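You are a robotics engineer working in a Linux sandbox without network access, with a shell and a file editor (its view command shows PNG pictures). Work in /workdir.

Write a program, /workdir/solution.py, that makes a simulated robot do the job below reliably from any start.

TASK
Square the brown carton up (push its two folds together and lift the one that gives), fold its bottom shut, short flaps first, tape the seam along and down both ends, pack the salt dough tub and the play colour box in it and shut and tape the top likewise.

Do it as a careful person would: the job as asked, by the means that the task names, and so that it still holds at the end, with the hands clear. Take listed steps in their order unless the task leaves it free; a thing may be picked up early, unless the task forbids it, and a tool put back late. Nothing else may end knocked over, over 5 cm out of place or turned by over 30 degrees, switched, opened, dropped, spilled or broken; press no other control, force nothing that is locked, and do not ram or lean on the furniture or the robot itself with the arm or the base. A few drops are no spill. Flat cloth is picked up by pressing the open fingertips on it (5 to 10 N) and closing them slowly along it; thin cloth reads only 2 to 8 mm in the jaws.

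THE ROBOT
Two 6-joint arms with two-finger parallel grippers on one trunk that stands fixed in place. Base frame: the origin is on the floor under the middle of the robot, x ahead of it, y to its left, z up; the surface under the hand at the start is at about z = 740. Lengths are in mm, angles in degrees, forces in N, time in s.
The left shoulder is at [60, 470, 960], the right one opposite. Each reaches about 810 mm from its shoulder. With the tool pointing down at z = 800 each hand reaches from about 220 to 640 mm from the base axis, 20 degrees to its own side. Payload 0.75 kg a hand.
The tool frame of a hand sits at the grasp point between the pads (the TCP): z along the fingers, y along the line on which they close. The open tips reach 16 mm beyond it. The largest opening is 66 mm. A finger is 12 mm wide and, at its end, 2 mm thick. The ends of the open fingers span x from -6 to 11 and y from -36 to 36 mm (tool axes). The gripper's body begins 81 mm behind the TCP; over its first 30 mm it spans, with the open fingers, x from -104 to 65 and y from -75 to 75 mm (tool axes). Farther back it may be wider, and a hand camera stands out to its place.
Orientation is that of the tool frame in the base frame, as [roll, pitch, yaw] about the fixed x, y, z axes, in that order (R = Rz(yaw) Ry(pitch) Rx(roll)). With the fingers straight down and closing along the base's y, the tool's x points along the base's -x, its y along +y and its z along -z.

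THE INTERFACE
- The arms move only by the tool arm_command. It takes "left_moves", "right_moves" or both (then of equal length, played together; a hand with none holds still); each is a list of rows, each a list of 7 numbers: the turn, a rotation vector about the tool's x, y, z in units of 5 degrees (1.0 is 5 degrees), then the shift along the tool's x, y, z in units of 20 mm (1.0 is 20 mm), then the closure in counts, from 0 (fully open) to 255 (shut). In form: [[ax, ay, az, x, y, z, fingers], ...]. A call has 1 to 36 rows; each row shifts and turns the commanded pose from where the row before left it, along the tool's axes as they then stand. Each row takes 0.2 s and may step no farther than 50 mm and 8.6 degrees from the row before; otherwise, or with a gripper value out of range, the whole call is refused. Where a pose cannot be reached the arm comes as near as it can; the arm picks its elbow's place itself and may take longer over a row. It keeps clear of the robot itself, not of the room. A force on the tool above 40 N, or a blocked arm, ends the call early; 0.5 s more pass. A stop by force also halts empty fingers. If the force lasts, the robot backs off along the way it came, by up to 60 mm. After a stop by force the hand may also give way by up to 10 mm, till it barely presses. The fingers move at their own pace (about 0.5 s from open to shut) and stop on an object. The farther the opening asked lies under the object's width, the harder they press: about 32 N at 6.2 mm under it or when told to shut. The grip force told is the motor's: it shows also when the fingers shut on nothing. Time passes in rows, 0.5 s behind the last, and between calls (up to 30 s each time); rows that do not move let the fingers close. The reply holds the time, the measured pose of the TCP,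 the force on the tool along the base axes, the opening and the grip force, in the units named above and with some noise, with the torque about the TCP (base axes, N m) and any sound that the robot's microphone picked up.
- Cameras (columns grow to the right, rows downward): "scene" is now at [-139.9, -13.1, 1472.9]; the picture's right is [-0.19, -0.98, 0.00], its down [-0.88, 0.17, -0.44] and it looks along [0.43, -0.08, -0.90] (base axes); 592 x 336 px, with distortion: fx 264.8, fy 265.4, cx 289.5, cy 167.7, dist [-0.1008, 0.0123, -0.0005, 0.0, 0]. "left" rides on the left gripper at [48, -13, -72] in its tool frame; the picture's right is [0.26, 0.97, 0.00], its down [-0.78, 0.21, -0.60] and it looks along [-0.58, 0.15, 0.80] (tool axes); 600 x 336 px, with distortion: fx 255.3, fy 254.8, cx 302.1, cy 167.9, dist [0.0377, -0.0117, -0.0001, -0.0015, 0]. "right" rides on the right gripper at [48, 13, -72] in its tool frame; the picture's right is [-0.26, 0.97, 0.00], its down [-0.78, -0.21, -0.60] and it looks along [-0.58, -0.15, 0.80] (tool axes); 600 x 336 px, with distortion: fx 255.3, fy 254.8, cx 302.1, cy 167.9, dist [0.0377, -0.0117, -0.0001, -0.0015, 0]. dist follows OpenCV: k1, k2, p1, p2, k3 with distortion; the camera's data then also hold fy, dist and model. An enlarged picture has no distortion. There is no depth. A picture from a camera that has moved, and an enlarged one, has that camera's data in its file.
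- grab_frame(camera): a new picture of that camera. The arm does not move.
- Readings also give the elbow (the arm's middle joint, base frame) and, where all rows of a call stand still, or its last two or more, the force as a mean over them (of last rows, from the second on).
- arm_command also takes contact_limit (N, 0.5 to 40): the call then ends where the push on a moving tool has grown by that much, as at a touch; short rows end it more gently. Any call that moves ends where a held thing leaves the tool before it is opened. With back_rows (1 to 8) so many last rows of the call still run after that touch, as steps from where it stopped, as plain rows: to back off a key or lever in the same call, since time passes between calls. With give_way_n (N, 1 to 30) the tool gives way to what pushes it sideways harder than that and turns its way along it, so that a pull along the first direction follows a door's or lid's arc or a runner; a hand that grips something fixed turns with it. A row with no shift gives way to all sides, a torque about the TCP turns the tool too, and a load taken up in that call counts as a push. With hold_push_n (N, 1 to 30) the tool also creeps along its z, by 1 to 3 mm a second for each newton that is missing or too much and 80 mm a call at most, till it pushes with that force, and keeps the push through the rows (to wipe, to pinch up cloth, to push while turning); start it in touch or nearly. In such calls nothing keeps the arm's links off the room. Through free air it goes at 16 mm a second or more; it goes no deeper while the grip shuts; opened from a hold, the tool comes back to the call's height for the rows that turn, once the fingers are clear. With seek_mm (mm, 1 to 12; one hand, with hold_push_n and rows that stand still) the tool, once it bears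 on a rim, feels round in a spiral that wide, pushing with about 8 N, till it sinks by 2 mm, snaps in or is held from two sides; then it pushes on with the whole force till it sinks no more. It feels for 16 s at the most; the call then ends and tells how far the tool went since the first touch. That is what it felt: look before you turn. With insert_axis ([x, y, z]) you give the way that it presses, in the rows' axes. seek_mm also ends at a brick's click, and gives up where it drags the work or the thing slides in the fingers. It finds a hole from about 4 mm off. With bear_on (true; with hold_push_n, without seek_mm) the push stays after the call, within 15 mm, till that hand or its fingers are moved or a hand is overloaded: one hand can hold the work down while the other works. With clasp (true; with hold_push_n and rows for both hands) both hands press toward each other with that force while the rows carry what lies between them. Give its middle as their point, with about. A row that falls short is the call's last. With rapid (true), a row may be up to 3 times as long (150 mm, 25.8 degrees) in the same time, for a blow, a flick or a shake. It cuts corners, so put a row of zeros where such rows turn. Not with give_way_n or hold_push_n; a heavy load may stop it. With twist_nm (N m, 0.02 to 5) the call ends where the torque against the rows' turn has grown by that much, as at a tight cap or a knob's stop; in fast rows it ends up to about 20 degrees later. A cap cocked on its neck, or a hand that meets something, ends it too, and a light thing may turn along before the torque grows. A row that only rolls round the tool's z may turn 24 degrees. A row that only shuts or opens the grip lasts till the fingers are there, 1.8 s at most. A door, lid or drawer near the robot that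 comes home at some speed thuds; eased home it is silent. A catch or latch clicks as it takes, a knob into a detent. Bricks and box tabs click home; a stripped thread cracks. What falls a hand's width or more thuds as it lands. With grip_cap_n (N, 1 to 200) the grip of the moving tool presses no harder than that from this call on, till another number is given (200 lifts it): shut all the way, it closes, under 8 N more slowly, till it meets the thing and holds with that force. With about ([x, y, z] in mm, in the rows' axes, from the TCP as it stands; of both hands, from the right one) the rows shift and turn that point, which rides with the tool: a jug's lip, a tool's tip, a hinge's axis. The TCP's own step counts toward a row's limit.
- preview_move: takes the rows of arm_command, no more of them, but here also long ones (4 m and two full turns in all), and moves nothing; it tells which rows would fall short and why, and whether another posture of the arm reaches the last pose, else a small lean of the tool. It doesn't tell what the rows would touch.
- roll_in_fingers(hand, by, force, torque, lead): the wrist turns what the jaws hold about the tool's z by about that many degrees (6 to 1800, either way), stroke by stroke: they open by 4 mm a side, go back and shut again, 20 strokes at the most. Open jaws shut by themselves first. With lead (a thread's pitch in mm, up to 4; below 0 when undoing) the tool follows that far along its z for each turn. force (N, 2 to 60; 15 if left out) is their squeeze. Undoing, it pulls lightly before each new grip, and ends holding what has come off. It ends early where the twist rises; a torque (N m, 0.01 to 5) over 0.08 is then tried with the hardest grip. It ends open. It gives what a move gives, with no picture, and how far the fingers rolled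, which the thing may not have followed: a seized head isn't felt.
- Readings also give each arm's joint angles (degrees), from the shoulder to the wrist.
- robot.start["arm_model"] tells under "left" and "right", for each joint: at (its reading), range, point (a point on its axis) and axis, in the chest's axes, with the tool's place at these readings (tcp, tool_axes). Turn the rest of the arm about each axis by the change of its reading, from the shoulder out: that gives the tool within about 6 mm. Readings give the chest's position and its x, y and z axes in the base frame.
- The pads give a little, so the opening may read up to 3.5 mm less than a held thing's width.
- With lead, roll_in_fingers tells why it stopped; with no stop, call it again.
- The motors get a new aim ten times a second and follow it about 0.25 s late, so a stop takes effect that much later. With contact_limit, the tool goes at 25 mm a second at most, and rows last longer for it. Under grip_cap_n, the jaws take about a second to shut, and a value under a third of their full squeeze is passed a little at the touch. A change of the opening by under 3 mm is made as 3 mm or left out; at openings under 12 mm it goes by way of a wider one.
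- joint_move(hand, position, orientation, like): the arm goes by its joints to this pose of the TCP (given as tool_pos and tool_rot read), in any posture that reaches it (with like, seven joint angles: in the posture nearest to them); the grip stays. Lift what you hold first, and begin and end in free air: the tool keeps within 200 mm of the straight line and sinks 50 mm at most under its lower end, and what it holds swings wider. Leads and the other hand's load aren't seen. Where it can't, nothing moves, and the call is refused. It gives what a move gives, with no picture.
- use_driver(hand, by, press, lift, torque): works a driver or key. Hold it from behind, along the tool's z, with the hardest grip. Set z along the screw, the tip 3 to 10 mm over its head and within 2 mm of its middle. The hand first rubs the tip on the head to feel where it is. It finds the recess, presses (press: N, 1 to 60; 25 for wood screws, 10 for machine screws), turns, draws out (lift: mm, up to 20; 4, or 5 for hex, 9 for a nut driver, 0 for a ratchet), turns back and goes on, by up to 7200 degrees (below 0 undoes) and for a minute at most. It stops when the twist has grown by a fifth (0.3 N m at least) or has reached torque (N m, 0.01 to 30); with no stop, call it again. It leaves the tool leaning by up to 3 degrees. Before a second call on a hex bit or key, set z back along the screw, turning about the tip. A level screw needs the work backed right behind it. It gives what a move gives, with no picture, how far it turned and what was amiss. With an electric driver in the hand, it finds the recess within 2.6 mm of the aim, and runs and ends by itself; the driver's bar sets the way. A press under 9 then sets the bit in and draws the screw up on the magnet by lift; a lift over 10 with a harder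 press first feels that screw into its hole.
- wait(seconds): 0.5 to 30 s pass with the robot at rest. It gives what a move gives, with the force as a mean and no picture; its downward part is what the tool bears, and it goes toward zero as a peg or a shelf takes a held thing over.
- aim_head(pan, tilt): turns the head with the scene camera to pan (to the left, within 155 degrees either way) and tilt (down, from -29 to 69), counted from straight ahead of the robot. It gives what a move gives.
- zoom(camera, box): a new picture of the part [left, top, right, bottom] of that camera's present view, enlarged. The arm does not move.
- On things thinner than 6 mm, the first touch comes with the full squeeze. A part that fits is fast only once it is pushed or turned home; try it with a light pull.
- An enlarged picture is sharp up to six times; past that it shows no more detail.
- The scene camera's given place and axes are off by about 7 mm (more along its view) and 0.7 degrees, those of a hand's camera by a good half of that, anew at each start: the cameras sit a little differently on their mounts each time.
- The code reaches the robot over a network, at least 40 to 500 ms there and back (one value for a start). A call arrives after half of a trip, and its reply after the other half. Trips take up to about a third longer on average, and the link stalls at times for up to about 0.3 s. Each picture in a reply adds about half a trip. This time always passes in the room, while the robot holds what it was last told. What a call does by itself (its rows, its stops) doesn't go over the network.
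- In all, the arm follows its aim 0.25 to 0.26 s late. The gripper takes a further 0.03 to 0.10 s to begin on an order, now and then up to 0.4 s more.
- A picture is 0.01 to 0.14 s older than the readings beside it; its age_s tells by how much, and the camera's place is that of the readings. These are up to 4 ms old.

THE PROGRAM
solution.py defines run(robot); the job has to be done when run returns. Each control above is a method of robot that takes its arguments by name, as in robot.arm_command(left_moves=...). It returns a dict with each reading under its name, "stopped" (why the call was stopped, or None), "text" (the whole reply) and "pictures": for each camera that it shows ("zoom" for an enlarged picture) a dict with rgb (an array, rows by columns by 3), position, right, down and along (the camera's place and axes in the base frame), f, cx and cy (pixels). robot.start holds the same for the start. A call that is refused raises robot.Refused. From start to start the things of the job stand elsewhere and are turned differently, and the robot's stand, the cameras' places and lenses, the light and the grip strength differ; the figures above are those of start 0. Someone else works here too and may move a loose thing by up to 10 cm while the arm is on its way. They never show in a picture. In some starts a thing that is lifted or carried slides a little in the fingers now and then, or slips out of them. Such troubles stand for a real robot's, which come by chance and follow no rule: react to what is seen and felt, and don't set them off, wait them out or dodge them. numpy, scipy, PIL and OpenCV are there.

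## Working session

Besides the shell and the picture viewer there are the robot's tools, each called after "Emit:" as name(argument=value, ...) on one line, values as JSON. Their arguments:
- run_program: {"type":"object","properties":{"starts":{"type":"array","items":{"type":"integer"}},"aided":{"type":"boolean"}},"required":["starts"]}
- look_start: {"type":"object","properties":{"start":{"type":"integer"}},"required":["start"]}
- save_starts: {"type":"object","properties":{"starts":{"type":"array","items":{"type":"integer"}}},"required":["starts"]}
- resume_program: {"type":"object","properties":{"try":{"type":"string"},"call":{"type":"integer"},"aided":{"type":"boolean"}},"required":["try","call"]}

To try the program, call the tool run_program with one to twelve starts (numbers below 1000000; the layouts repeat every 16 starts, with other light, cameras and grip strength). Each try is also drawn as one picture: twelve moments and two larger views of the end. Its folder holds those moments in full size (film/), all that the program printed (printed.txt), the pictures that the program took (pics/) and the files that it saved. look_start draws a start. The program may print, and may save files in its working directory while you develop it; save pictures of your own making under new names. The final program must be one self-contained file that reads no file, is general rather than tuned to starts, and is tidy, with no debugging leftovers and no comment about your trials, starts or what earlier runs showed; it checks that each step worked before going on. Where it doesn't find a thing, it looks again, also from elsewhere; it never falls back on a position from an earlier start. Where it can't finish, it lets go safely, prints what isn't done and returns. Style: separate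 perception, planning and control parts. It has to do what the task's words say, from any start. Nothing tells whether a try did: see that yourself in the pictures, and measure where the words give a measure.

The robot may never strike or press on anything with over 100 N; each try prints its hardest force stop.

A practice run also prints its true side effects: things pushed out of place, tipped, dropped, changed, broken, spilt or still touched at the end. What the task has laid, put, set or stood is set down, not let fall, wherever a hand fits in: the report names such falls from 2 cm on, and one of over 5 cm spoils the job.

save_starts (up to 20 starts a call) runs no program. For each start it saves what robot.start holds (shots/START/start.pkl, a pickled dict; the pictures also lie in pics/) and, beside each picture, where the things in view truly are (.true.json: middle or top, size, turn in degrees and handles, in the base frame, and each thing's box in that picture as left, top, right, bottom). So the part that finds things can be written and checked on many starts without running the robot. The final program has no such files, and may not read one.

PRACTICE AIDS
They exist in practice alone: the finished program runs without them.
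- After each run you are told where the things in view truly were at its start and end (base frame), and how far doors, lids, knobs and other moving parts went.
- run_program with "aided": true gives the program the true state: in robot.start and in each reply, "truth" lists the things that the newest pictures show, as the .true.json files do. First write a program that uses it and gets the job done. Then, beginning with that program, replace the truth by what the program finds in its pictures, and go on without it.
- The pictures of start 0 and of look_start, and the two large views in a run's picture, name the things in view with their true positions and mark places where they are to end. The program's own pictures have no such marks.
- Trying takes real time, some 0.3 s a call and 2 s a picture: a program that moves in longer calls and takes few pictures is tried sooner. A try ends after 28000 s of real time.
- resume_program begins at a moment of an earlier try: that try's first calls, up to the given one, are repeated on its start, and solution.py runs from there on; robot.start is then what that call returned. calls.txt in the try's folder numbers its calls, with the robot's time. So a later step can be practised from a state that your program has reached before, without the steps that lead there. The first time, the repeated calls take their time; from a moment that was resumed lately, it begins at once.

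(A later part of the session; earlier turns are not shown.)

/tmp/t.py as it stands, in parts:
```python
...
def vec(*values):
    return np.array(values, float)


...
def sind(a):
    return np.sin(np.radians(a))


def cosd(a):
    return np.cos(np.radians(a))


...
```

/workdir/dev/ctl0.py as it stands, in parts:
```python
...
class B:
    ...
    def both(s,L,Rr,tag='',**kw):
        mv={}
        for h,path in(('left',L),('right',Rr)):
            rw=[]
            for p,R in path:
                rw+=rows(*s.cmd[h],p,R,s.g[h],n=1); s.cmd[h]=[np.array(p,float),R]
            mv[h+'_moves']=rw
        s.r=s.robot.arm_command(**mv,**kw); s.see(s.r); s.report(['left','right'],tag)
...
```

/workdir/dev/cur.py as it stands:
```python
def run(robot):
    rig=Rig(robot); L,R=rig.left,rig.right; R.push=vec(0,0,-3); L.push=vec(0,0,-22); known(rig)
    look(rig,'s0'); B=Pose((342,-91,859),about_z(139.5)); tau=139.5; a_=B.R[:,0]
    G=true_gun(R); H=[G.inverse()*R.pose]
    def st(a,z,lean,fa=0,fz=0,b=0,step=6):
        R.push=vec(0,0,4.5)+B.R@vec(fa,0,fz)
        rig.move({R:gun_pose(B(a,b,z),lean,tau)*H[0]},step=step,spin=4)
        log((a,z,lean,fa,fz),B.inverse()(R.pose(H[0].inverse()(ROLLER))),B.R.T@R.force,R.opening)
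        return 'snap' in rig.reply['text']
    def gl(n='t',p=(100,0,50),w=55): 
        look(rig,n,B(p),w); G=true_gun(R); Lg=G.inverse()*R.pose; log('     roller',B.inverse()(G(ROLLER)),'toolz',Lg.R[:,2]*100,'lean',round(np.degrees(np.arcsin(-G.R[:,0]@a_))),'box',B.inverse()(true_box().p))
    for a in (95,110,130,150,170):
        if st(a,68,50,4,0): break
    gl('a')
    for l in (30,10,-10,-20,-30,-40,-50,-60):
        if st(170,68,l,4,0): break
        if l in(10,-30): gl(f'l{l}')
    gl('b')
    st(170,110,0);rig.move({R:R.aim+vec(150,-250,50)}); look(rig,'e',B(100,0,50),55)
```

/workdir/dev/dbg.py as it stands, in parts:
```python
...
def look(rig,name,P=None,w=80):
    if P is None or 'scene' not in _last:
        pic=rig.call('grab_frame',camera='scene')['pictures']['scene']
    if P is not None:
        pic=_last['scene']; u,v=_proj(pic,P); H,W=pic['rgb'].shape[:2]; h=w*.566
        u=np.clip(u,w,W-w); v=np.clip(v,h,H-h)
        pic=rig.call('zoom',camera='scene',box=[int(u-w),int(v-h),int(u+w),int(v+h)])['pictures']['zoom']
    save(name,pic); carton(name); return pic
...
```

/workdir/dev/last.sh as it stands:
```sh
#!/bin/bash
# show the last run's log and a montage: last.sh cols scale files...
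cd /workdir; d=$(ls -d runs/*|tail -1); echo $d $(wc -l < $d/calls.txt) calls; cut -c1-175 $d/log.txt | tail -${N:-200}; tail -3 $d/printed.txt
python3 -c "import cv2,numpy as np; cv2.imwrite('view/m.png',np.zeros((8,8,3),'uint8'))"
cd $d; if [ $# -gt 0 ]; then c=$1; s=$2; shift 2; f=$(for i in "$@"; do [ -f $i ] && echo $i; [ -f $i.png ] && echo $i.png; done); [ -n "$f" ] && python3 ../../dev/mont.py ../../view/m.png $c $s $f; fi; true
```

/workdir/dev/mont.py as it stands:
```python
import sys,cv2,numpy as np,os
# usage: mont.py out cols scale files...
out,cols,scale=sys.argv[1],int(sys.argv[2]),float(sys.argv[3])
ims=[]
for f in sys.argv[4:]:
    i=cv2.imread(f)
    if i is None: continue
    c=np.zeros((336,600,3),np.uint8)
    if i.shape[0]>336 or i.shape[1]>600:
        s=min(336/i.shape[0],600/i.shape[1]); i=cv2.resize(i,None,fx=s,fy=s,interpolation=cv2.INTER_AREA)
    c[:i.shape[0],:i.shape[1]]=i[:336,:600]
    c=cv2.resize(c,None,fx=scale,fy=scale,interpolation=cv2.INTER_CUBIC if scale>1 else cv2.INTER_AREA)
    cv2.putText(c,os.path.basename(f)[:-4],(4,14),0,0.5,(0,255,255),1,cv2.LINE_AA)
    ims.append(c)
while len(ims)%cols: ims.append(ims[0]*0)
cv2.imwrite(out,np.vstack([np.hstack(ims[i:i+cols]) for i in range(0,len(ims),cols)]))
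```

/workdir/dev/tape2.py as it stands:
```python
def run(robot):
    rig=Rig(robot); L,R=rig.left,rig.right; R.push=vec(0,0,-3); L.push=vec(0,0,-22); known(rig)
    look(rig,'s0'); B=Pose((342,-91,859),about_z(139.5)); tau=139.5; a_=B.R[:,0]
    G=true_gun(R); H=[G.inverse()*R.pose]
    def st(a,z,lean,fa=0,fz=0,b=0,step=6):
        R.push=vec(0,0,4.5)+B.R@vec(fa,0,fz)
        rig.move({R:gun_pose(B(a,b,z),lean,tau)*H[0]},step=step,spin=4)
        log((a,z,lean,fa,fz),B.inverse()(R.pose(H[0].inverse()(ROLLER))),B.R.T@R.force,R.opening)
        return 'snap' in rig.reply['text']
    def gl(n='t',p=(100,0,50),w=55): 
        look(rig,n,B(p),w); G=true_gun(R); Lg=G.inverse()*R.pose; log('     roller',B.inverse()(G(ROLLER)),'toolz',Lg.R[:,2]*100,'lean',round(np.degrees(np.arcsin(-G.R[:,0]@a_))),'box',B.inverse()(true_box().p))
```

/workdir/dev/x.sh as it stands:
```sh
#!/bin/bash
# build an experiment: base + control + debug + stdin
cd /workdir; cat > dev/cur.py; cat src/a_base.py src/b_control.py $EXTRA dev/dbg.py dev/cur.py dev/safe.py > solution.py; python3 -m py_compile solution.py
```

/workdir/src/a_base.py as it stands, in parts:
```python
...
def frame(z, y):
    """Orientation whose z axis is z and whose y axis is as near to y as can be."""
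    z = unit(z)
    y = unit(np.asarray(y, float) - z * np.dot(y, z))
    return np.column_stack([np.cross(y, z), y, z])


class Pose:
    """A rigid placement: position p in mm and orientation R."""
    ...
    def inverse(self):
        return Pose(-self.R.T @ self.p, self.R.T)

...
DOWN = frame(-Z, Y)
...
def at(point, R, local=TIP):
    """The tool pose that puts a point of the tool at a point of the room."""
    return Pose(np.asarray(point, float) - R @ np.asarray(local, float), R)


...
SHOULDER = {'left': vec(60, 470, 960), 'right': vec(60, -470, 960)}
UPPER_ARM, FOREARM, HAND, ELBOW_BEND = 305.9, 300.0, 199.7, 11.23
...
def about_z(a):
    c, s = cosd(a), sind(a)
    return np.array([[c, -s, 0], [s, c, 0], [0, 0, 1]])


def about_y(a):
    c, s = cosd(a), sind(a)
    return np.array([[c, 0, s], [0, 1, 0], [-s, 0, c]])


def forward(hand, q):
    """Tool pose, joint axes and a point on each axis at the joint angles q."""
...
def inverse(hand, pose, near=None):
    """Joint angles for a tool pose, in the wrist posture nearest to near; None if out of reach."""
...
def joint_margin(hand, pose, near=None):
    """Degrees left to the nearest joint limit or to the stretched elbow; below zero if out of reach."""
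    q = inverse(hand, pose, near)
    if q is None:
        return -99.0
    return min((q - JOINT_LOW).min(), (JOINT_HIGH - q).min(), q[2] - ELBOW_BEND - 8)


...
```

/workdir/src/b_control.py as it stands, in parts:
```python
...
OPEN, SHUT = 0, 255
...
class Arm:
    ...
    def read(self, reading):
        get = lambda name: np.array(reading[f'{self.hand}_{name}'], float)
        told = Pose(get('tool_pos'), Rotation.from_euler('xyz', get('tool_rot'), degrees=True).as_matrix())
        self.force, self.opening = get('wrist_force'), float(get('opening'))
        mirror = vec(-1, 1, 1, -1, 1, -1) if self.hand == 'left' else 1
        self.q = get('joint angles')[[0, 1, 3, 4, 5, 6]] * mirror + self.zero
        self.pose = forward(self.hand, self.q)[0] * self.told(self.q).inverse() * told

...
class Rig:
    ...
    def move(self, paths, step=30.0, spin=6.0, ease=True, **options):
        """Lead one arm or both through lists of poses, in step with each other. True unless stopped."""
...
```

```bash
cd /workdir; dev/last.sh 2 0.9 a l10 l-30 b e | grep -v '^   T'
```

```text
runs/068_start12 239 calls
(95, 68, 50, 4, 0) [100.8   4.5  61.8] [ 0.1  0.8 -7.8] 21.8
(110, 68, 50, 4, 0) [115.6   5.1  60. ] [-12.    8.2  -7.4] 21.6
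(130, 68, 50, 4, 0) [135.3   4.3  60.8] [-11.5   9.1  -6.3] 21.6
(150, 68, 50, 4, 0) [155.2   4.9  60.1] [-13.5   8.9  -7.5] 21.6
(170, 68, 50, 4, 0) [174.6   3.5  59.9] [-14.7   8.9  -7.7] 21.6
     roller [184.2   5.6  51.6] toolz [ 64.7   0.7 -76.2] lean 45 box [0.3 2.7 0. ]
(170, 68, 30, 4, 0) [175.5   3.5  60.3] [12.6 -9.8 -0.4] 21.6
(170, 68, 10, 4, 0) [173.1   4.3  60.5] [  9.  -10.1  -0.8] 21.6
     roller [184.5   3.5  59.8] toolz [ 65.1  -0.4 -75.9] lean 6 box [0.3 2.7 0. ]
   ! arm_command heard: snap
(170, 68, -10, 4, 0) [176.5   2.6  66.5] [ 6.5 -9.2  0.6] 21.6
     roller [186.9  16.1  70.1] toolz [ 61.7  12.3 -77.7] lean -14 box [0.3 2.7 0. ]
(170, 110, 0, 0, 0) [163.4  -0.7 104.1] [ -5.4   8.9 -10.3] 21.6
   ! arm_command heard: thud, thud, thud stopped in row 9 (right hand): the held thing left the tool; the commanded pose is now the measured one
```

View /workdir/view/m.png

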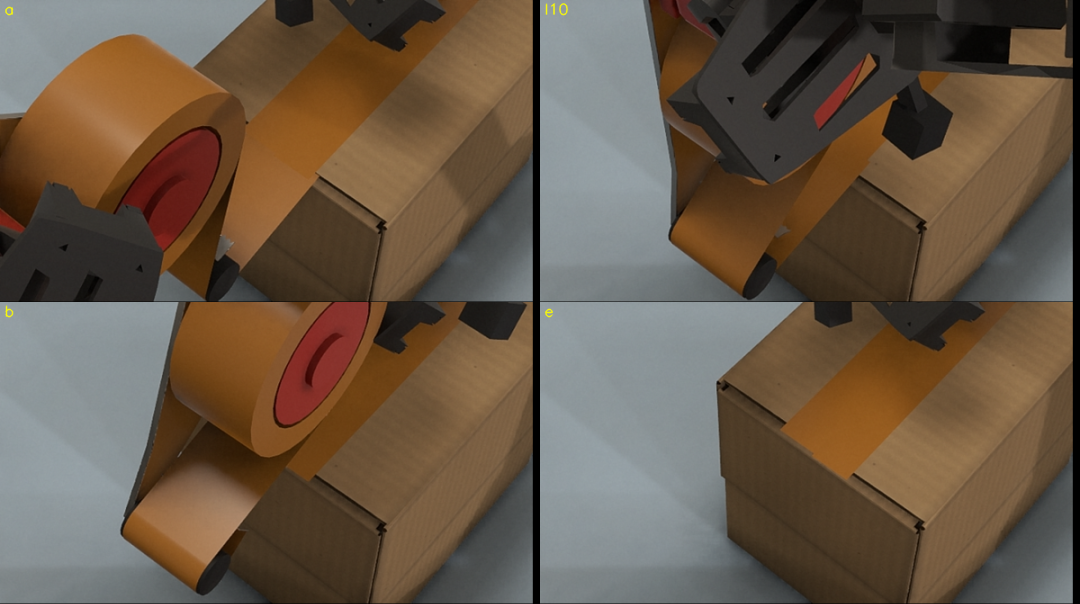

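```bash
cd /workdir; sed -n '205,219p' runs/062*/calls.txt | cut -c1-110 | tr '\n' ';'
(cat dev/tape2.py; cat <<'EOF'
    st(100,61,52,4,-8); st(104,61,52,4,-8)
    for ang in (15,30,45,60,75,90):
        st(103.5+12*sind(ang)-5,49.75+12*cosd(ang)+4,52,-8*sind(ang)+3*cosd(ang),-8*cosd(ang)-3*sind(ang),step=3); gl(f'g{ang}')
    for z in (40,25,10,0): st(110,z,52,-8,-4); gl(f'z{z}')
    st(125,0,52); st(145,0,52); st(165,0,52); gl('d'); st(165,90,30)
    rig.move({R:R.aim+vec(50,-150,50)},step=15); look(rig,'e',B(100,0,50),55)
EOF
) | dev/x.sh
```

```text
205 390.0 s arm_command;206 391.4 s arm_command;207 392.7 s arm_command;208 392.8 s zoom;209 394.2 s arm_command;210 396.0 s arm_command;211 399.1 s arm_command;212 400.5 s arm_command;213 401.9 s arm_command;214 401.9 s zoom;215 403.3 s arm_command;216 404.7 s arm_command;217 406.1 s arm_command;218 406.1 s zoom;219 408.0 s arm_command;
```

Emit:
resume_program(try="067_start12", call=224, aided=true)

```text
start 12: the program ran to its end; ended at 442 s after 30 calls; force stops 0; side effects: parcel front bottom is still touched; parcel gun is still touched; picture: runs/069_start12/film.png
truly, at the start (base frame, mm): brown carton middle [403.0, 5.0, 742.0], turned -90.0 degrees; salt dough tub middle [442.0, 196.0, 771.0], turned 13.0 degrees; brown carton inside top [361.0, 5.0, 813.0], turned -90.0 degrees; play colour box middle [466.0, 296.0, 765.0], turned -91.0 degrees; brown carton back bottom flap middle [319.0, -135.0, 751.0], turned to 0.0 degrees (shut 90.0, open 0.0); brown carton back wall middle [403.0, -135.0, 751.0], turned to 178.0 degrees (shut 90.0, open 0.0); brown carton front bottom flap middle [319.0, 5.0, 742.0], turned to 0.0 degrees (shut 90.0, open 0.0); brown carton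 left bottom flap middle [323.0, 35.0, 748.0], turned to 0.0 degrees (shut 90.0, open 0.0); brown carton back top flap middle [487.0, -135.0, 751.0], turned to 0.0 degrees (shut 90.0, open 0.0); brown carton left wall middle [403.0, 35.0, 748.0], turned to 2.0 degrees (shut 90.0, open 0.0); brown carton front top flap middle [487.0, 5.0, 742.0], turned to 0.0 degrees (shut 90.0, open 0.0); brown carton left top flap middle [483.0, 35.0, 748.0], turned to 0.0 degrees (shut 90.0, open 0.0); pin cap middle [423.0, 450.0, 749.0], turned 90.0 degrees; press piston middle [528.0, 445.0, 777.0], turned 90.0 degrees; noodle die middle [328.0, 450.0, 747.0], turned 90.0 degrees; red tape gun middle [442.0, -371.0, 769.0], turned 10.0 degrees
truly, at the end (base frame, mm): brown carton middle [293.0, -147.0, 859.0], turned -41.0 degrees; salt dough tub middle [301.0, 340.0, 771.0], turned 13.0 degrees; brown carton inside top [340.0, -93.0, 901.0], turned -41.0 degrees; play colour box middle [466.0, 296.0, 765.0], turned -91.0 degrees; brown carton back bottom flap middle [365.0, -66.0, 907.0], turned to 90.3 degrees (shut 90.0, open 0.0); brown carton front bottom flap middle [317.0, -120.0, 907.0], turned to 90.6 degrees (shut 90.0, open 0.0); red tape gun middle [240.0, -127.0, 1136.0], turned -68.0 degrees; brown carton back wall middle [389.0, -39.0, 859.0], turned to 90.8 degrees (shut 90.0, open 0.0); brown carton left bottom flap middle [291.0, -50.0, 901.0], turned to 93.8 degrees (shut 90.0, open 0.0); brown carton left wall middle [264.0, -27.0, 859.0], turned to 89.2 degrees (shut 90.0, open 0.0); brown carton back top flap middle [389.0, -39.0, 775.0], turned to -0.4 degrees (shut 90.0, open 0.0); brown carton front top flap middle [294.0, -146.0, 775.0], turned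 to 1.5 degrees (shut 90.0, open 0.0); brown carton left top flap middle [264.0, -27.0, 779.0], turned to -0.0 degrees (shut 90.0, open 0.0); carton leaflet middle [767.0, -65.0, 873.0], turned -90.0 degrees
truly, parts that move: brown carton back bottom flap turns from 90 (shut) to 0 (open) degrees: 0 at the start, 0 to 90.4 on the way, 90.3 at the end; brown carton back wall turns from 90 (shut) to 0 (open) degrees: 178 at the start, 90.8 to 178 on the way, 90.8 at the end; brown carton front bottom flap turns from 90 (shut) to 0 (open) degrees: 0 at the start, 0 to 90.6 on the way, 90.6 at the end; brown carton left bottom flap turns from 90 (shut) to 0 (open) degrees: 0 at the start, 0 to 93.8 on the way, 93.8 at the end; brown carton back top flap turns from 90 (shut) to 0 (open) degrees: 0 at the start, -0.4 to 0 on the way, -0.4 at the end; brown carton left wall turns from 90 (shut) to 0 (open) degrees: 2 at the start, 2 to 89.2 on the way, 89.2 at the end; brown carton front top flap turns from 90 (shut) to 0 (open) degrees: 0 at the start, 0 to 1.6 on the way, 1.5 at the end; brown carton left top flap turns from 90 (shut) to 0 (open) degrees: 0 at the start, 0 to 0 on the way, -0 at the end
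```

```bash
cd /workdir; dev/last.sh 2 0.9 g45 z25 d e | grep -v '^   T'
```

```text
runs/069_start12 254 calls
(100, 61, 52, 4, -8) [98.5  1.8 57.8] [-10.5   7.8   0.8] 22.6
(104, 61, 52, 4, -8) [99.9  2.5 57.4] [-11.3   7.3  -0.4] 22.6
(np.float64(101.60582854123025), np.float64(65.34110991546882), 52, np.float64(0.8272251180470391), np.float64(-8.503863745620109)) [98.   4.8 57.6] [ 6.9 -3.  -1.8] 22.6
     roller [95.4  6.1 60.2] toolz [ 64.6  -5.  -76.1] lean 53 box [0.3 2.7 0. ]
(np.float64(104.5), np.float64(64.14230484541326), 52, np.float64(-1.4019237886466835), np.float64(-8.428203230275509)) [94.8  3.6 57.8] [-8.4  8.1  0.1] 22.6
     roller [91.9  4.2 60. ] toolz [ 65.   -4.7 -75.9] lean 54 box [0.3 2.7 0. ]
(np.float64(106.98528137423857), np.float64(62.23528137423857), 52, np.float64(-3.535533905932737), np.float64(-7.778174593052023)) [92.5  2.7 57.5] [-8.   7.7  0.3] 22.6
     roller [89.7  3.7 60. ] toolz [ 64.8  -4.8 -76. ] lean 54 box [0.3 2.7 0. ]
(np.float64(108.89230484541326), np.float64(59.75), 52, np.float64(-5.428203230275509), np.float64(-6.598076211353317)) [89.6  0.2 57.6] [-5.7  7.3  2.4] 22.6
     roller [85.6  1.1 61.2] toolz [ 64.7  -6.2 -76. ] lean 54 box [0.3 2.7 0. ]
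   ! arm_command heard: rip
(np.float64(110.09110991546882), np.float64(56.85582854123025), 52, np.float64(-6.950949475004984), np.float64(-4.968329839687371)) [87.2 -1.2 57.6] [-2.7  4.3  2.7] 22.6
     roller [83.3 -0.9 61.2] toolz [ 65.   -5.8 -75.8] lean 54 box [0.3 2.7 0. ]
(np.float64(110.5), np.float64(53.75), 52, np.float64(-8.0), np.float64(-3.0000000000000004)) [84.3 -3.6 57.3] [ 1.9 -0.8  5.5] 22.6
     roller [81.1 -2.8 60.2] toolz [ 64.7  -5.  -76. ] lean 54 box [0.3 2.7 0. ]
(110, 40, 52, -8, -4) [81.7 -5.1 50.1] [ 2.  -0.9  9.5] 23.5
     roller [73.7 -3.  59. ] toolz [ 64.1  -7.5 -76.4] lean 57 box [0.3 2.7 0. ]
   ! arm_command heard: rip
(110, 25, 52, -8, -4) [77.5 -7.5 37.9] [ 2.6 -1.3  9. ] 25.9
     roller [59.  12.2 61.2] toolz [ 58.1  -2.1 -81.3] lean 63 box [0.3 2.7 0. ]
(110, 10, 52, -8, -4) [75.8 -6.7 23. ] [ 3.4 -0.9  9.8] 28.6
     roller [48.7 27.9 64.1] toolz [ 51.8   1.1 -85.5] lean 68 box [0.3 2.7 0. ]
(110, 0, 52, -8, -4) [76.7 -7.4 12.8] [ 3.3 -2.6 10.1] 30.7
     roller [44.6 37.5 65.3] toolz [ 46.9   3.  -88.3] lean 70 box [0.3 2.7 0. ]
(125, 0, 52, 0, 0) [108.1  -5.   11.8] [-10.5   6.4   2.9] 31.0
(145, 0, 52, 0, 0) [128.2  -5.   11.8] [-11.4   7.1   3.6] 31.0
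   ! arm_command heard: snap
(165, 0, 52, 0, 0) [157.8  -0.3  -4.3] [-12.7   8.6  -4.1] 22.3
     roller [176.   41.5 -16.3] toolz [ 47.7   1.5 -87.9] lean 43 box [0.3 2.7 0. ]
(165, 90, 30, 0, 0) [159.2   1.   82.5] [ 2.  -1.2 -9.3] 22.1
```

View /workdir/view/m.png

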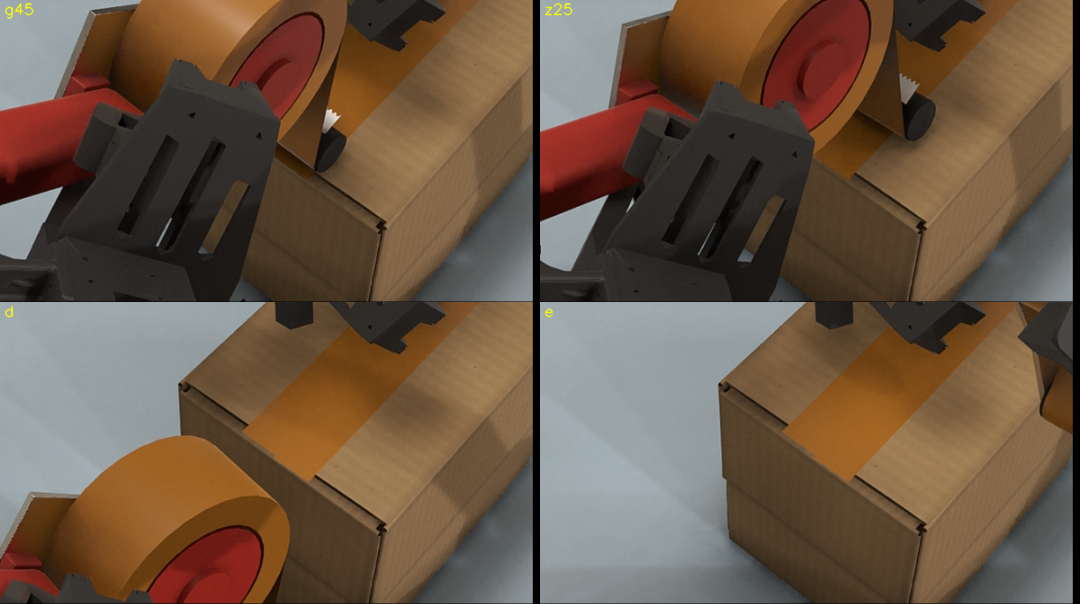

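```bash
cd /workdir; sed -i 's/log((a,z,lean,fa,fz),B/log(vec(a,z,lean,fa,fz),B/' dev/tape2.py
(cat dev/tape2.py; cat <<'EOF'
    st(92,66,58,2,-2); gl(); st(108,68,58,2,0); gl();  st(110,58,58,0,0); gl('g'); st(108,58,60,-4,0); gl(); st(104,58,60,-7,0); gl('h')
    for z in (50,40,25,10): st(102,z,60,-7,-3); gl(f'z{z}')
    st(115,10,60); st(135,10,55); st(165,10,50); gl('d'); st(165,90,30)
    rig.move({R:R.aim+vec(50,-150,50)},step=15); look(rig,'e',B(100,0,50),55)
EOF
) | dev/x.sh
```

```text
(no output)
```

Emit:
resume_program(try="067_start12", call=224, aided=true)

```text
start 12: the program ran to its end; ended at 438 s after 26 calls; force stops 0; side effects: parcel front bottom is still touched; parcel gun is still touched; picture: runs/070_start12/film.png
truly, at the start (base frame, mm): brown carton middle [403.0, 5.0, 742.0], turned -90.0 degrees; salt dough tub middle [442.0, 196.0, 771.0], turned 13.0 degrees; brown carton inside top [361.0, 5.0, 813.0], turned -90.0 degrees; play colour box middle [466.0, 296.0, 765.0], turned -91.0 degrees; brown carton back bottom flap middle [319.0, -135.0, 751.0], turned to 0.0 degrees (shut 90.0, open 0.0); brown carton back wall middle [403.0, -135.0, 751.0], turned to 178.0 degrees (shut 90.0, open 0.0); brown carton front bottom flap middle [319.0, 5.0, 742.0], turned to 0.0 degrees (shut 90.0, open 0.0); brown carton left bottom flap middle [323.0, 35.0, 748.0], turned to 0.0 degrees (shut 90.0, open 0.0); brown carton back top flap middle [487.0, -135.0, 751.0], turned to 0.0 degrees (shut 90.0, open 0.0); brown carton left wall middle [403.0, 35.0, 748.0], turned to 2.0 degrees (shut 90.0, open 0.0); brown carton front top flap middle [487.0, 5.0, 742.0], turned to 0.0 degrees (shut 90.0, open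 0.0); brown carton left top flap middle [483.0, 35.0, 748.0], turned to 0.0 degrees (shut 90.0, open 0.0); pin cap middle [423.0, 450.0, 749.0], turned 90.0 degrees; press piston middle [528.0, 445.0, 777.0], turned 90.0 degrees; noodle die middle [328.0, 450.0, 747.0], turned 90.0 degrees; red tape gun middle [442.0, -371.0, 769.0], turned 10.0 degrees
truly, at the end (base frame, mm): brown carton middle [294.0, -147.0, 859.0], turned -41.0 degrees; salt dough tub middle [301.0, 340.0, 771.0], turned 13.0 degrees; brown carton inside top [340.0, -93.0, 901.0], turned -41.0 degrees; play colour box middle [466.0, 296.0, 765.0], turned -91.0 degrees; brown carton back bottom flap middle [365.0, -66.0, 907.0], turned to 90.1 degrees (shut 90.0, open 0.0); brown carton front bottom flap middle [317.0, -120.0, 907.0], turned to 90.4 degrees (shut 90.0, open 0.0); red tape gun middle [247.0, -117.0, 1135.0], turned -43.0 degrees; brown carton back wall middle [389.0, -39.0, 859.0], turned to 90.8 degrees (shut 90.0, open 0.0); brown carton left bottom flap middle [291.0, -50.0, 903.0], turned to 91.0 degrees (shut 90.0, open 0.0); brown carton left wall middle [264.0, -27.0, 859.0], turned to 89.2 degrees (shut 90.0, open 0.0); brown carton back top flap middle [389.0, -39.0, 775.0], turned to -0.3 degrees (shut 90.0, open 0.0); brown carton front top flap middle [294.0, -146.0, 775.0], turned to 1.5 degrees (shut 90.0, open 0.0); brown carton left top flap middle [264.0, -27.0, 779.0], turned to -0.0 degrees (shut 90.0, open 0.0); carton leaflet middle [767.0, -65.0, 873.0], turned -90.0 degrees
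truly, parts that move: brown carton back bottom flap turns from 90 (shut) to 0 (open) degrees: 0 at the start, 0 to 90.3 on the way, 90.1 at the end; brown carton back wall turns from 90 (shut) to 0 (open) degrees: 178 at the start, 90.8 to 178 on the way, 90.8 at the end; brown carton front bottom flap turns from 90 (shut) to 0 (open) degrees: 0 at the start, 0 to 90.4 on the way, 90.4 at the end; brown carton left bottom flap turns from 90 (shut) to 0 (open) degrees: 0 at the start, 0 to 91 on the way, 91 at the end; brown carton back top flap turns from 90 (shut) to 0 (open) degrees: 0 at the start, -0.3 to 0 on the way, -0.3 at the end; brown carton left wall turns from 90 (shut) to 0 (open) degrees: 2 at the start, 2 to 89.2 on the way, 89.2 at the end; brown carton front top flap turns from 90 (shut) to 0 (open) degrees: 0 at the start, 0 to 1.5 on the way, 1.5 at the end; brown carton left top flap turns from 90 (shut) to 0 (open) degrees: 0 at the start, 0 to 0 on the way, -0 at the end
```

```bash
cd /workdir; dev/last.sh 2 0.9 h z25 d e | grep -v '^   T'
```

```text
runs/070_start12 250 calls
[92. 66. 58.  2. -2.] [88.6  2.6 62.1] [-11.1   8.   -2.2] 22.1
     roller [89.8  2.7 61.1] toolz [ 65.1  -3.4 -75.9] lean 57 box [0.3 2.7 0. ]
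[108.  68.  58.   2.   0.] [107.3   3.2  60.1] [-12.9   8.3  -6.5] 21.8
     roller [115.    4.5  51.7] toolz [ 65.    0.8 -76. ] lean 54 box [0.3 2.7 0. ]
[110.  58.  58.   0.   0.] [109.2   3.7  48.7] [1.9 0.3 0.7] 21.6
     roller [115.4   4.6  40.5] toolz [ 65.1   0.7 -75.9] lean 54 box [0.3 2.7 0. ]
[108.  58.  60.  -4.   0.] [105.3   3.5  47.5] [-9.1  8.7 -5.5] 21.8
     roller [116.3   4.5  34.4] toolz [ 65.1   3.5 -75.8] lean 53 box [0.3 2.7 0. ]
   ! arm_command heard: rip
[104.  58.  60.  -7.   0.] [93.5  2.3 45.3] [16.3 -9.1 -5. ] 23.5
     roller [116.5   1.2  20.8] toolz [ 65.    9.3 -75.4] lean 48 box [0.3 2.7 0. ]
[102.  50.  60.  -7.  -3.] [93.6  2.2 37. ] [12.8 -5.1 -2.2] 23.5
     roller [116.9   0.5  12.5] toolz [ 65.2   9.2 -75.2] lean 48 box [-0.5  2.   0. ]
   ! arm_command heard: rip
[102.  40.  60.  -7.  -3.] [93.6  3.2 26. ] [ 6.  -0.5  0.4] 23.5
     roller [116.5   1.2   1.8] toolz [ 65.2   9.  -75.3] lean 48 box [-0.5  2.   0. ]
[102.  25.  60.  -7.  -3.] [93.7  3.1 10.6] [ 6.2 -0.9 -0.5] 23.5
     roller [116.9   0.5 -13.5] toolz [ 65.6   9.5 -74.9] lean 48 box [-0.5  2.   0. ]
[102.  10.  60.  -7.  -3.] [94.   2.7 -3.5] [ 5.  -0.5  0.5] 23.5
     roller [116.5   1.2 -27.2] toolz [ 65.    8.9 -75.5] lean 48 box [-0.5  2.   0. ]
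[115.  10.  60.   0.   0.] [110.1   2.1   2.8] [-12.    8.3  -4.5] 23.3
[135.  10.  55.   0.   0.] [129.1   1.2   1.9] [ 2.1 -0.7 -9.4] 23.3
[165.  10.  50.   0.   0.] [159.    0.7   4.1] [-11.9   7.3  -4.8] 23.3
     roller [183.7  -0.8 -16.4] toolz [ 65.7   9.5 -74.8] lean 39 box [-0.5  2.   0. ]
   ! arm_command heard: snap
[165.  90.  30.   0.   0.] [159.2   0.2  83.1] [ 3.5 -2.  -7.8] 22.1
```

View /workdir/view/m.png

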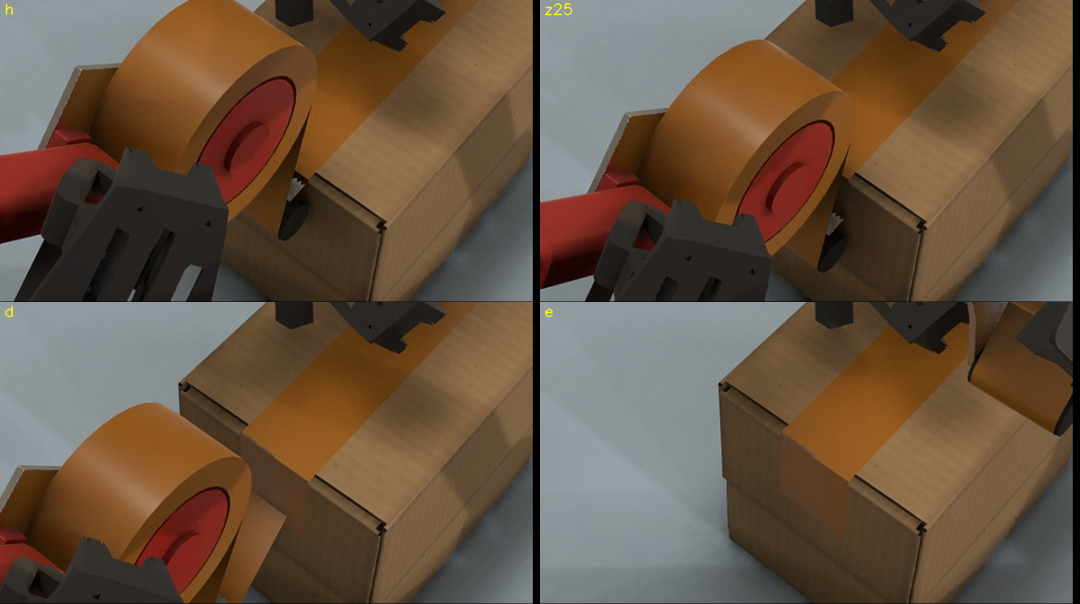

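```bash
cd /workdir
ls runs/070*/film | head -20; python3 dev/mont.py view/m.png 2 1.0 $(ls runs/070*/film/*.png | sed -n '7p;13p;14p')
```

```text
00_415s.png
01_415s.png
02_415s.png
03_415s.png
04_415s.png
05_415s.png
06_438s.png
07_438s.png
08_438s.png
09_438s.png
10_438s.png
11_438s.png
```

View /workdir/runs/070_start12/film.png

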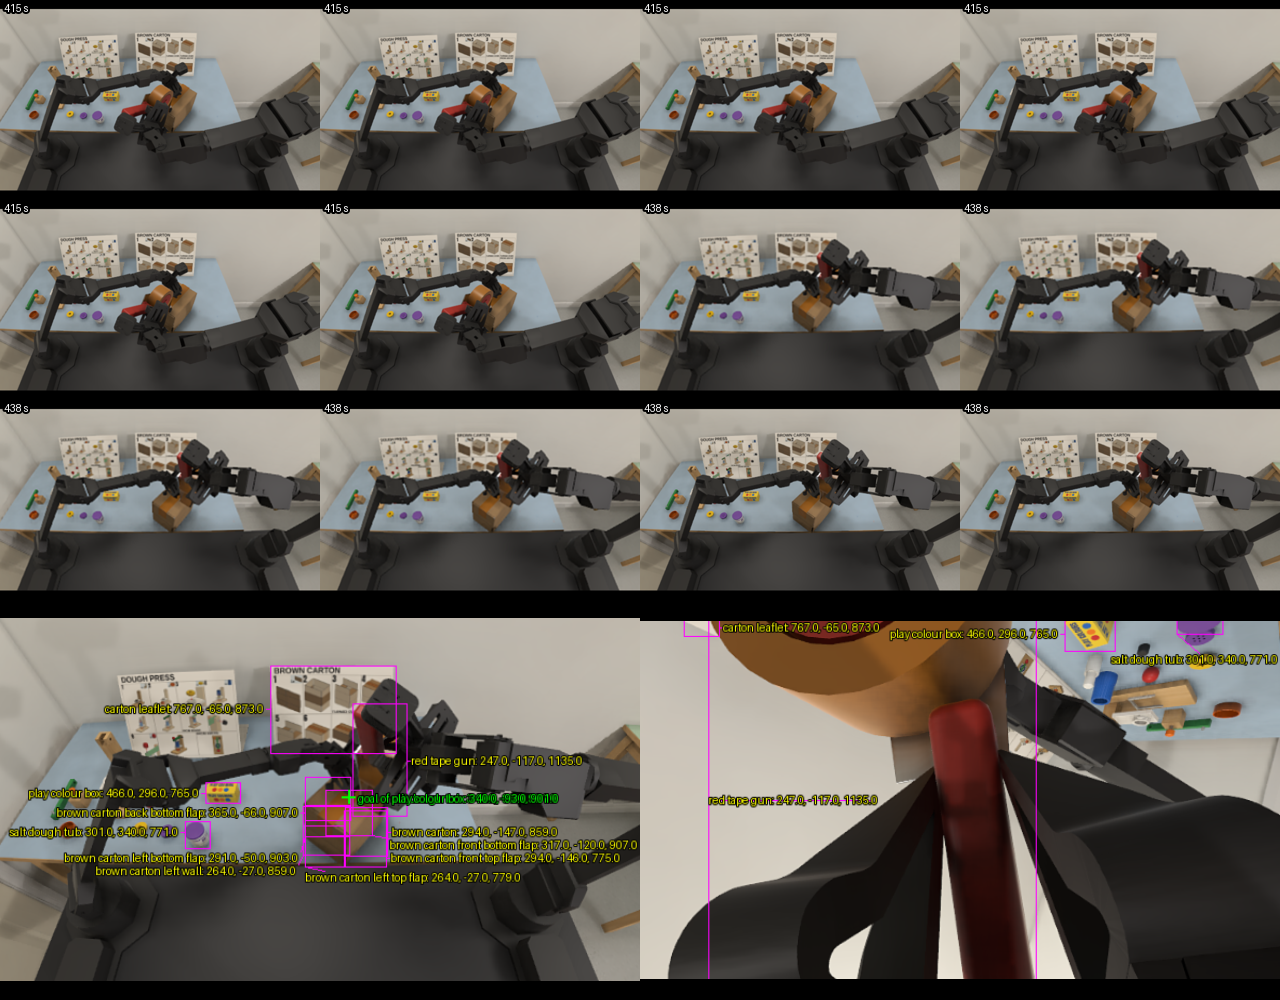

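```bash
cd /workdir; cat > dev/chk.py <<'EOF'
"""offline reach / clearance model"""
import numpy as np
exec(open('/workdir/src/a_base.py').read())
np.set_printoptions(precision=0,suppress=True,linewidth=200)
def boxpts(lo,hi,n=3):
    g=np.stack(np.meshgrid(*[np.linspace(l,h,max(2,int((h-l)/18)+2)) for l,h in zip(lo,hi)]),-1).reshape(-1,3)
    return g[(np.isclose(g,lo)|np.isclose(g,hi)).any(1)]
def parts(hand,opening):
    s=-1 if hand=='left' else 1; o=opening/2
    P={'rail':((-25,-75,-100),(25,75,-69)),'d405':((-104,-21,-120),(-40,21,-81)),'cam':((35,13*s-12,-88),(65,13*s+12,-62)),'body':((-32,-35,-215),(32,35,-100))}
    for k,(d0,d1) in enumerate(((0,15),(15,30),(30,45),(45,65),(65,85))):
        w=6+21*min(d1,65)/65-2; t=2+23*min(d1,45)/45-3
        P[f'f{k}+']=((-w,o,16-d1),(w,o+t,16-d0)); P[f'f{k}-']=((-w,-o-t,16-d1),(w,-o,16-d0))
    return P
class Body:
    def __init__(s,name,pose,parts): s.name,s.pose,s.parts=name,pose,parts
    def pts(s,skip=()):
        out=[(k,boxpts(*v)@s.pose.R.T+s.pose.p) for k,v in s.parts.items() if not k.startswith(tuple(skip))]
        return out
    def dist(s,P):
        L=(P-s.pose.p)@s.pose.R; best=(1e9,'')
        for k,(lo,hi) in s.parts.items():
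            d=np.maximum(np.array(lo)-L,L-np.array(hi)); v=(np.linalg.norm(np.maximum(d,0),axis=1)+np.minimum(d.max(1),0)).min()
            if v<best[0]: best=(v,k)
        return best
def gap(A,B,skip=()):
    best=(1e9,'')
    for k,P in A.pts(skip):
        v,j=B.dist(P)
        if v<best[0]: best=(v,f'{A.name}.{k}/{B.name}.{j}')
    return best
def hand_bodies(hand,pose,opening=0):
    q=inverse(hand,pose); out=[Body(hand[0],pose,parts(hand,opening))]
    if q is not None:
        pts=forward(hand,q)[2]; e,w=pts[2],pts[3]
        out.append(Body(hand[0],Pose(e,frame(w-e,np.cross(w-e,Z)+1e-6)),{'fore':((-28,-30,0),(28,30,300))}))
    return out
GUN={'handle':((-155,-29,-16),(-30,-7,16)),'roll':((-10,-35,-29),(80,55,25)),'roll2':((-19,-15,-29),(89,35,25)),'roll3':((12,-44,-29),(58,64,25)),'nose':((80,-60,-29),(128,-28,25))}
def room(edge,leaf,ly=-100):
    t=np.degrees(np.arctan(.51))
    return [Body('room',Pose(),{'table':((edge,-900,640),(1000,900,740)),'platform':((-400,-640,700),(176,640,833)),'mast':((-225,-30,800),(-165,30,1500))}),
            Body('leaflet',Pose((leaf,ly,740),about_y(t)),{'':((0,-400,0),(60,400,297))})]
def flap_body(B,which,ang):
    """which: s1 (a-), s2 (a+), lp (b+), lm (b-)"""
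    yaw={'s2':0,'lp':90,'s1':180,'lm':270}[which]; d,h,w=(100,45,66.5) if which[0]=='s' else (70,49,100)
    return Body(which,B*Pose((0,0,0),about_z(yaw))*Pose((d,0,h),about_y(-ang)),{'':((0,-w,0),(3.5,w,70))})
def lean(box,along,across,closing):
    return frame(-(Z+box.R[:,0]*np.tan(np.radians(along))+box.R[:,1]*np.tan(np.radians(across))),box.R@np.array(closing,float))
ROLLER=vec(141.5,-50.5,0)
def gun_at(B,a,z,l):
    s=B.R[:,0]; X_=-Z*cosd(l)-s*sind(l); Y_=-s*cosd(l)+Z*sind(l)
    return at(B(a,0,z),np.column_stack([X_,Y_,np.cross(X_,Y_)]),ROLLER)
def in_hand(beta): return at((-50,-18,0),about_y(beta-90)@about_z(180)@DOWN)
def reach(hand,pose):
    w=pose.p-pose.R[:,2]*HAND-SHOULDER[hand]; return np.linalg.norm(w)
def report(tag,env,L=None,R=None,G=None,oL=0,oR=0,flaps=(),quiet=False):
    s=f'{tag:14s}'; worst=[]; bodies={}
    for h,p,o in (('left',L,oL),('right',R,oR)):
        if p is None: continue
        q=inverse(h,p); s+=f' {h[0]} {reach(h,p):4.0f} '+(str(q[[0,3,4,5]]) if q is not None else 'XXX')+('!' if joint_margin(h,p)<5 else '')
        bodies[h]=hand_bodies(h,p,o)
        for b in bodies[h]:
            worst+=[gap(b,e,skip=('f0',)) for e in env]+[gap(b,f,skip=('f0','f1')) for f in flaps]
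    if len(bodies)==2: worst+=[gap(a,b) for a in bodies['left'] for b in bodies['right']]
    if G is not None:
        g=Body('gun',G,GUN); worst+=[gap(g,e) for e in env]+[gap(g,b) for b in bodies.get('left',[])]
    worst=sorted(worst)[:3]
    if not quiet: print(s,' '.join(f'{n}={v:.0f}' for v,n in worst if v<25))
EOF
cat > dev/plan1.py <<'EOF'
import sys; exec(open('/workdir/dev/chk.py').read())
edge,leaf,wx,wy,tau=map(float,sys.argv[1:6]); env=room(edge,leaf)
def sp(B,e,ang,r,b): return B(e*(100-r*sind(ang)+4*cosd(ang)),b,45+r*cosd(ang)+4*sind(ang))
def lp(B,s,ang,r,a): return B(a,s*(70-r*sind(ang)+4*cosd(ang)),49+r*cosd(ang)+4*sind(ang))
for name,zc in (('bottom',859),('top',791)):
    B=Pose((wx,wy,zc),about_z(tau)); F=lambda **k:[flap_body(B,w,a) for w,a in k.items()]; sl=0 if zc>800 else -45
    print(name)
    for ang,t in ((-20,42),(95,28)):
        report(f'short{ang}',env,at(sp(B,1,ang,28,-18),lean(B,t,0,-X)),at(sp(B,-1,ang,28,-18),lean(B,-t,8,X)),flaps=F(lp=sl,lm=sl))
    hold=at(sp(B,1,100,25,-20),lean(B,30,0,-X))
    report('over',env,hold,at(sp(B,-1,150,38,-15),lean(B,-3,10,X)),flaps=F(lp=sl,lm=sl))
    for ang,t in ((sl-20,20),(30,20),(90,27)):
        report(f'longR{ang}',env,hold,at(lp(B,1,ang,50,-10),lean(B,-10,t,Y)),flaps=F(lm=sl))
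    hr=at(B(-45,35,53),lean(B,-25,25,Y))
    for ang in (sl-25,0,45,90):
        report(f'longL{ang}',env,at(lp(B,-1,ang,36,20),lean(B,30,0,-Y),(0,33,16)),hr,oL=66)
    hl=at(B(20,0,53),lean(B,30,0,-Y))
    for beta in (25,50):
        for a,z,l,Lp in ((-135,-5,-25,hl),(-100,62,-10,hl),(0,62,20,None),(90,62,60,at(B(-20,0,53),lean(B,10,-35,X))),(110,-5,68,at(B(-20,0,53),lean(B,10,-35,X)))):
            G=gun_at(B,a,z,l); report(f'tape{beta} {a}',env,Lp,G*in_hand(beta),G,oL=66)
    for t in (45,):
        report(f'clasp{t}',env,at(B(103.5,0,0),lean(B,t,0,Y*(1 if zc>800 else -1))),at(B(-103.5,0,0),lean(B,-t,0,-Y*(1 if zc>800 else -1))),oL=66,oR=66)
EOF
python3 dev/plan1.py 180 503 325 -75 140; python3 dev/plan1.py 280 603 395 -60 140 | grep -v tape25
```

```text
bottom
short-20       l  396 [-78.  48.  33.  17.] r  528 [ 26.  41.  88. -33.] 
short95        l  464 [-71.  20.  44.  47.] r  498 [ 35.  30.  73. -26.] l.cam/lm.=9 r.cam/lp.=12 l.d405/lp.=20
over           l  454 [-71.  23.  41.  44.] r  469 [45.  5. 56. -7.] r.cam/lp.=3 r.d405/lm.=3 l.cam/lm.=15
longR-20       l  454 [-71.  23.  41.  44.] r  365 [ 51.  12.  49. -94.] l.cam/lm.=15
longR30        l  454 [-71.  23.  41.  44.] r  401 [ 51.  12.  50. -93.] l.cam/lm.=15
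longR90        l  454 [-71.  23.  41.  44.] r  383 [ 51.  15.  34. -97.] l.cam/lm.=15
longL-25       l  495 [-64.  16.  47. -32.] r  386 [  38.   40.   47. -122.] 
longL0         l  503 [-66.  17.  49. -34.] r  386 [  38.   40.   47. -122.] 
longL45        l  512 [-69.  18.  50. -37.] r  386 [  38.   40.   47. -122.] 
longL90        l  511 [-70.  20.  48. -40.] r  386 [  38.   40.   47. -122.] 
tape25 -135    l  511 [-70.  20.  48. -40.] r  525 [ 14.  35.  80. -35.] gun.roll3/leaflet.=19
tape25 -100    l  511 [-70.  20.  48. -40.] r  530 [ 29.  18.  80. -19.] 
tape25 0       r  531 [ 72. -27.  83.  17.] 
tape25 90      l  571 [-53. -34.  69. -97.] r  625 XXX! 
tape25 110     l  571 [-53. -34.  69. -97.] r  639 XXX! 
tape50 -135    l  511 [-70.  20.  48. -40.] r  437 [ 11.  60.  54. -59.] gun.roll3/leaflet.=19
tape50 -100    l  511 [-70.  20.  48. -40.] r  439 [ 26.  36.  46. -36.] 
tape50 0       r  438 [ 73. -42.  49.  32.] 
tape50 90      l  571 [-53. -34.  69. -97.] r  536 [103. -72.  86.  34.] 
tape50 110     l  571 [-53. -34.  69. -97.] r  551 [106. -76.  89.  37.] 
clasp45        l  390 [-80.  72.  28.  80.] r  518 [27. 41. 87. 56.] l.d405/room.platform=21 r.d405/leaflet.=24
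top
short-20       l  379 [-78.  65.  27.  -3.] r  515 [ 26.  41.  81. -40.] 
short95        l  449 [-71.  26.  34.  40.] r  485 [ 35.  32.  64. -32.] 
over           l  439 [-71.  30.  31.  36.] r  456 [45.  5. 46. -8.] 
longR-65       l  439 [-71.  30.  31.  36.] r  299 [  51.   19.   29. -102.] 
longR30        l  439 [-71.  30.  31.  36.] r  373 [ 51.  15.  38. -98.] 
longR90        l  439 [-71.  30.  31.  36.] r  364 [  51.   23.   22. -105.] 
longL-70       l  466 [-62.  21.  33. -37.] r  368 [  38.   49.   38. -135.] 
longL0         l  484 [-66.  20.  39. -39.] r  368 [  38.   49.   38. -135.] 
longL45        l  494 [-69.  22.  41. -42.] r  368 [  38.   49.   38. -135.] 
longL90        l  497 [-70.  24.  39. -45.] r  368 [  38.   49.   38. -135.] 
tape25 -135    l  497 [-70.  24.  39. -46.] r  499 [ 14.  36.  70. -42.] gun.roll3/leaflet.=-12
tape25 -100    l  497 [-70.  24.  39. -46.] r  490 [ 29.  19.  67. -23.] 
tape25 0       r  491 [ 72. -28.  71.  23.] 
tape25 90      l  560 [-53. -37.  61. -91.] r  609 XXX! 
tape25 110     l  560 [-53. -37.  61. -91.] r  635 XXX! gun.roll3/room.platform=-9 r.rail/room.platform=10
tape50 -135    l  497 [-70.  24.  39. -46.] r  414 [ 11.  69.  48. -72.] gun.roll3/leaflet.=-12
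tape50 -100    l  497 [-70.  24.  39. -46.] r  399 [ 26.  45.  36. -48.] 
tape50 0       r  398 [ 73. -52.  40.  45.] 
tape50 90      l  560 [-53. -37.  61. -91.] r  520 [103. -73.  82.  44.] 
tape50 110     l  560 [-53. -37.  61. -91.] r  550 [106. -76.  87.  45.] gun.roll3/room.platform=-9 r.rail/room.platform=-1
clasp45        l  387 [ -80.   92.   27. -123.] r  516 [  27.   41.   81. -129.] l.cam/room.platform=-24
bottom
short-20       l  402 [-67.  42.  27.  31.] r  595 [ 25.  41. 102. -23.] 
short95        l  478 [-62.  15.  43.  59.] r  563 [ 32.  29.  84. -23.] l.cam/lm.=9 r.cam/lp.=12 l.d405/lp.=20
over           l  467 [-62.  17.  39.  57.] r  529 [ 41.   5.  65. -11.] r.cam/lp.=3 r.d405/lm.=3 l.cam/lm.=15
longR-20       l  467 [-62.  17.  39.  57.] r  416 [  44.   14.   52. -101.] l.cam/lm.=15
longR30        l  467 [-62.  17.  39.  57.] r  453 [  45.   14.   55. -100.] l.cam/lm.=15
longR90        l  467 [-62.  17.  39.  57.] r  438 [  45.   18.   40. -104.] l.cam/lm.=15
longL-25       l  516 [-56.  11.  48. -21.] r  448 [  33.   37.   53. -121.] 
longL0         l  521 [-58.  11.  50. -23.] r  448 [  33.   37.   53. -121.] 
longL45        l  527 [-61.  13.  51. -26.] r  448 [  33.   37.   53. -121.] 
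longL90        l  525 [-62.  15.  48. -29.] r  448 [  33.   37.   53. -121.] 
tape50 -135    l  525 [-62.  15.  48. -29.] r  503 [ 11.  56.  57. -51.] 
tape50 -100    l  525 [-62.  15.  48. -29.] r  495 [ 23.  36.  50. -36.] 
tape50 0       r  469 [ 64. -35.  44.  20.] 
tape50 90      l  604 [ -47.  -33.   84. -100.]! r  539 [ 95. -73.  78.  31.] 
tape50 110     l  604 [ -47.  -33.   84. -100.]! r  551 [ 98. -78.  82.  36.] 
clasp45        l  394 [-69.  73.  21.  86.] r  587 [ 25.  41. 101.  65.] 
top
short-20       l  386 [-67.  63.  20.   8.] r  585 [ 25.  40.  94. -31.] 
short95        l  463 [-62.  19.  33.  54.] r  550 [ 32.  30.  76. -28.] 
over           l  453 [-62.  23.  30.  50.] r  517 [ 41.   5.  55. -12.] 
longR-65       l  453 [-62.  23.  30.  50.] r  355 [  44.   21.   34. -110.] 
longR30        l  453 [-62.  23.  30.  50.] r  429 [  45.   16.   44. -104.] 
longR90        l  453 [-62.  23.  30.  50.] r  421 [  45.   23.   29. -111.] 
longL-70       l  490 [-54.  13.  34. -23.] r  433 [  33.   43.   45. -130.] 
longL0         l  503 [-58.  14.  40. -26.] r  433 [  33.   43.   45. -130.] 
longL45        l  510 [-61.  16.  40. -30.] r  433 [  33.   43.   45. -130.] 
longL90        l  511 [-62.  18.  38. -33.] r  433 [  33.   43.   45. -130.] 
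tape50 -135    l  512 [-62.  18.  38. -33.] r  483 [ 11.  63.  51. -63.] gun.roll3/leaflet.=15
tape50 -100    l  512 [-62.  18.  38. -33.] r  459 [ 23.  44.  40. -47.] 
tape50 0       r  432 [ 64. -45.  34.  33.] 
tape50 90      l  593 [-47. -35.  73. -92.] r  524 [ 95. -75.  75.  42.] 
tape50 110     l  593 [-47. -35.  73. -92.] r  549 [ 98. -79.  80.  43.] r.rail/room.platform=-1
clasp45        l  391 [ -69.  101.   21. -123.] r  585 [  25.   40.   95. -120.]! 
```

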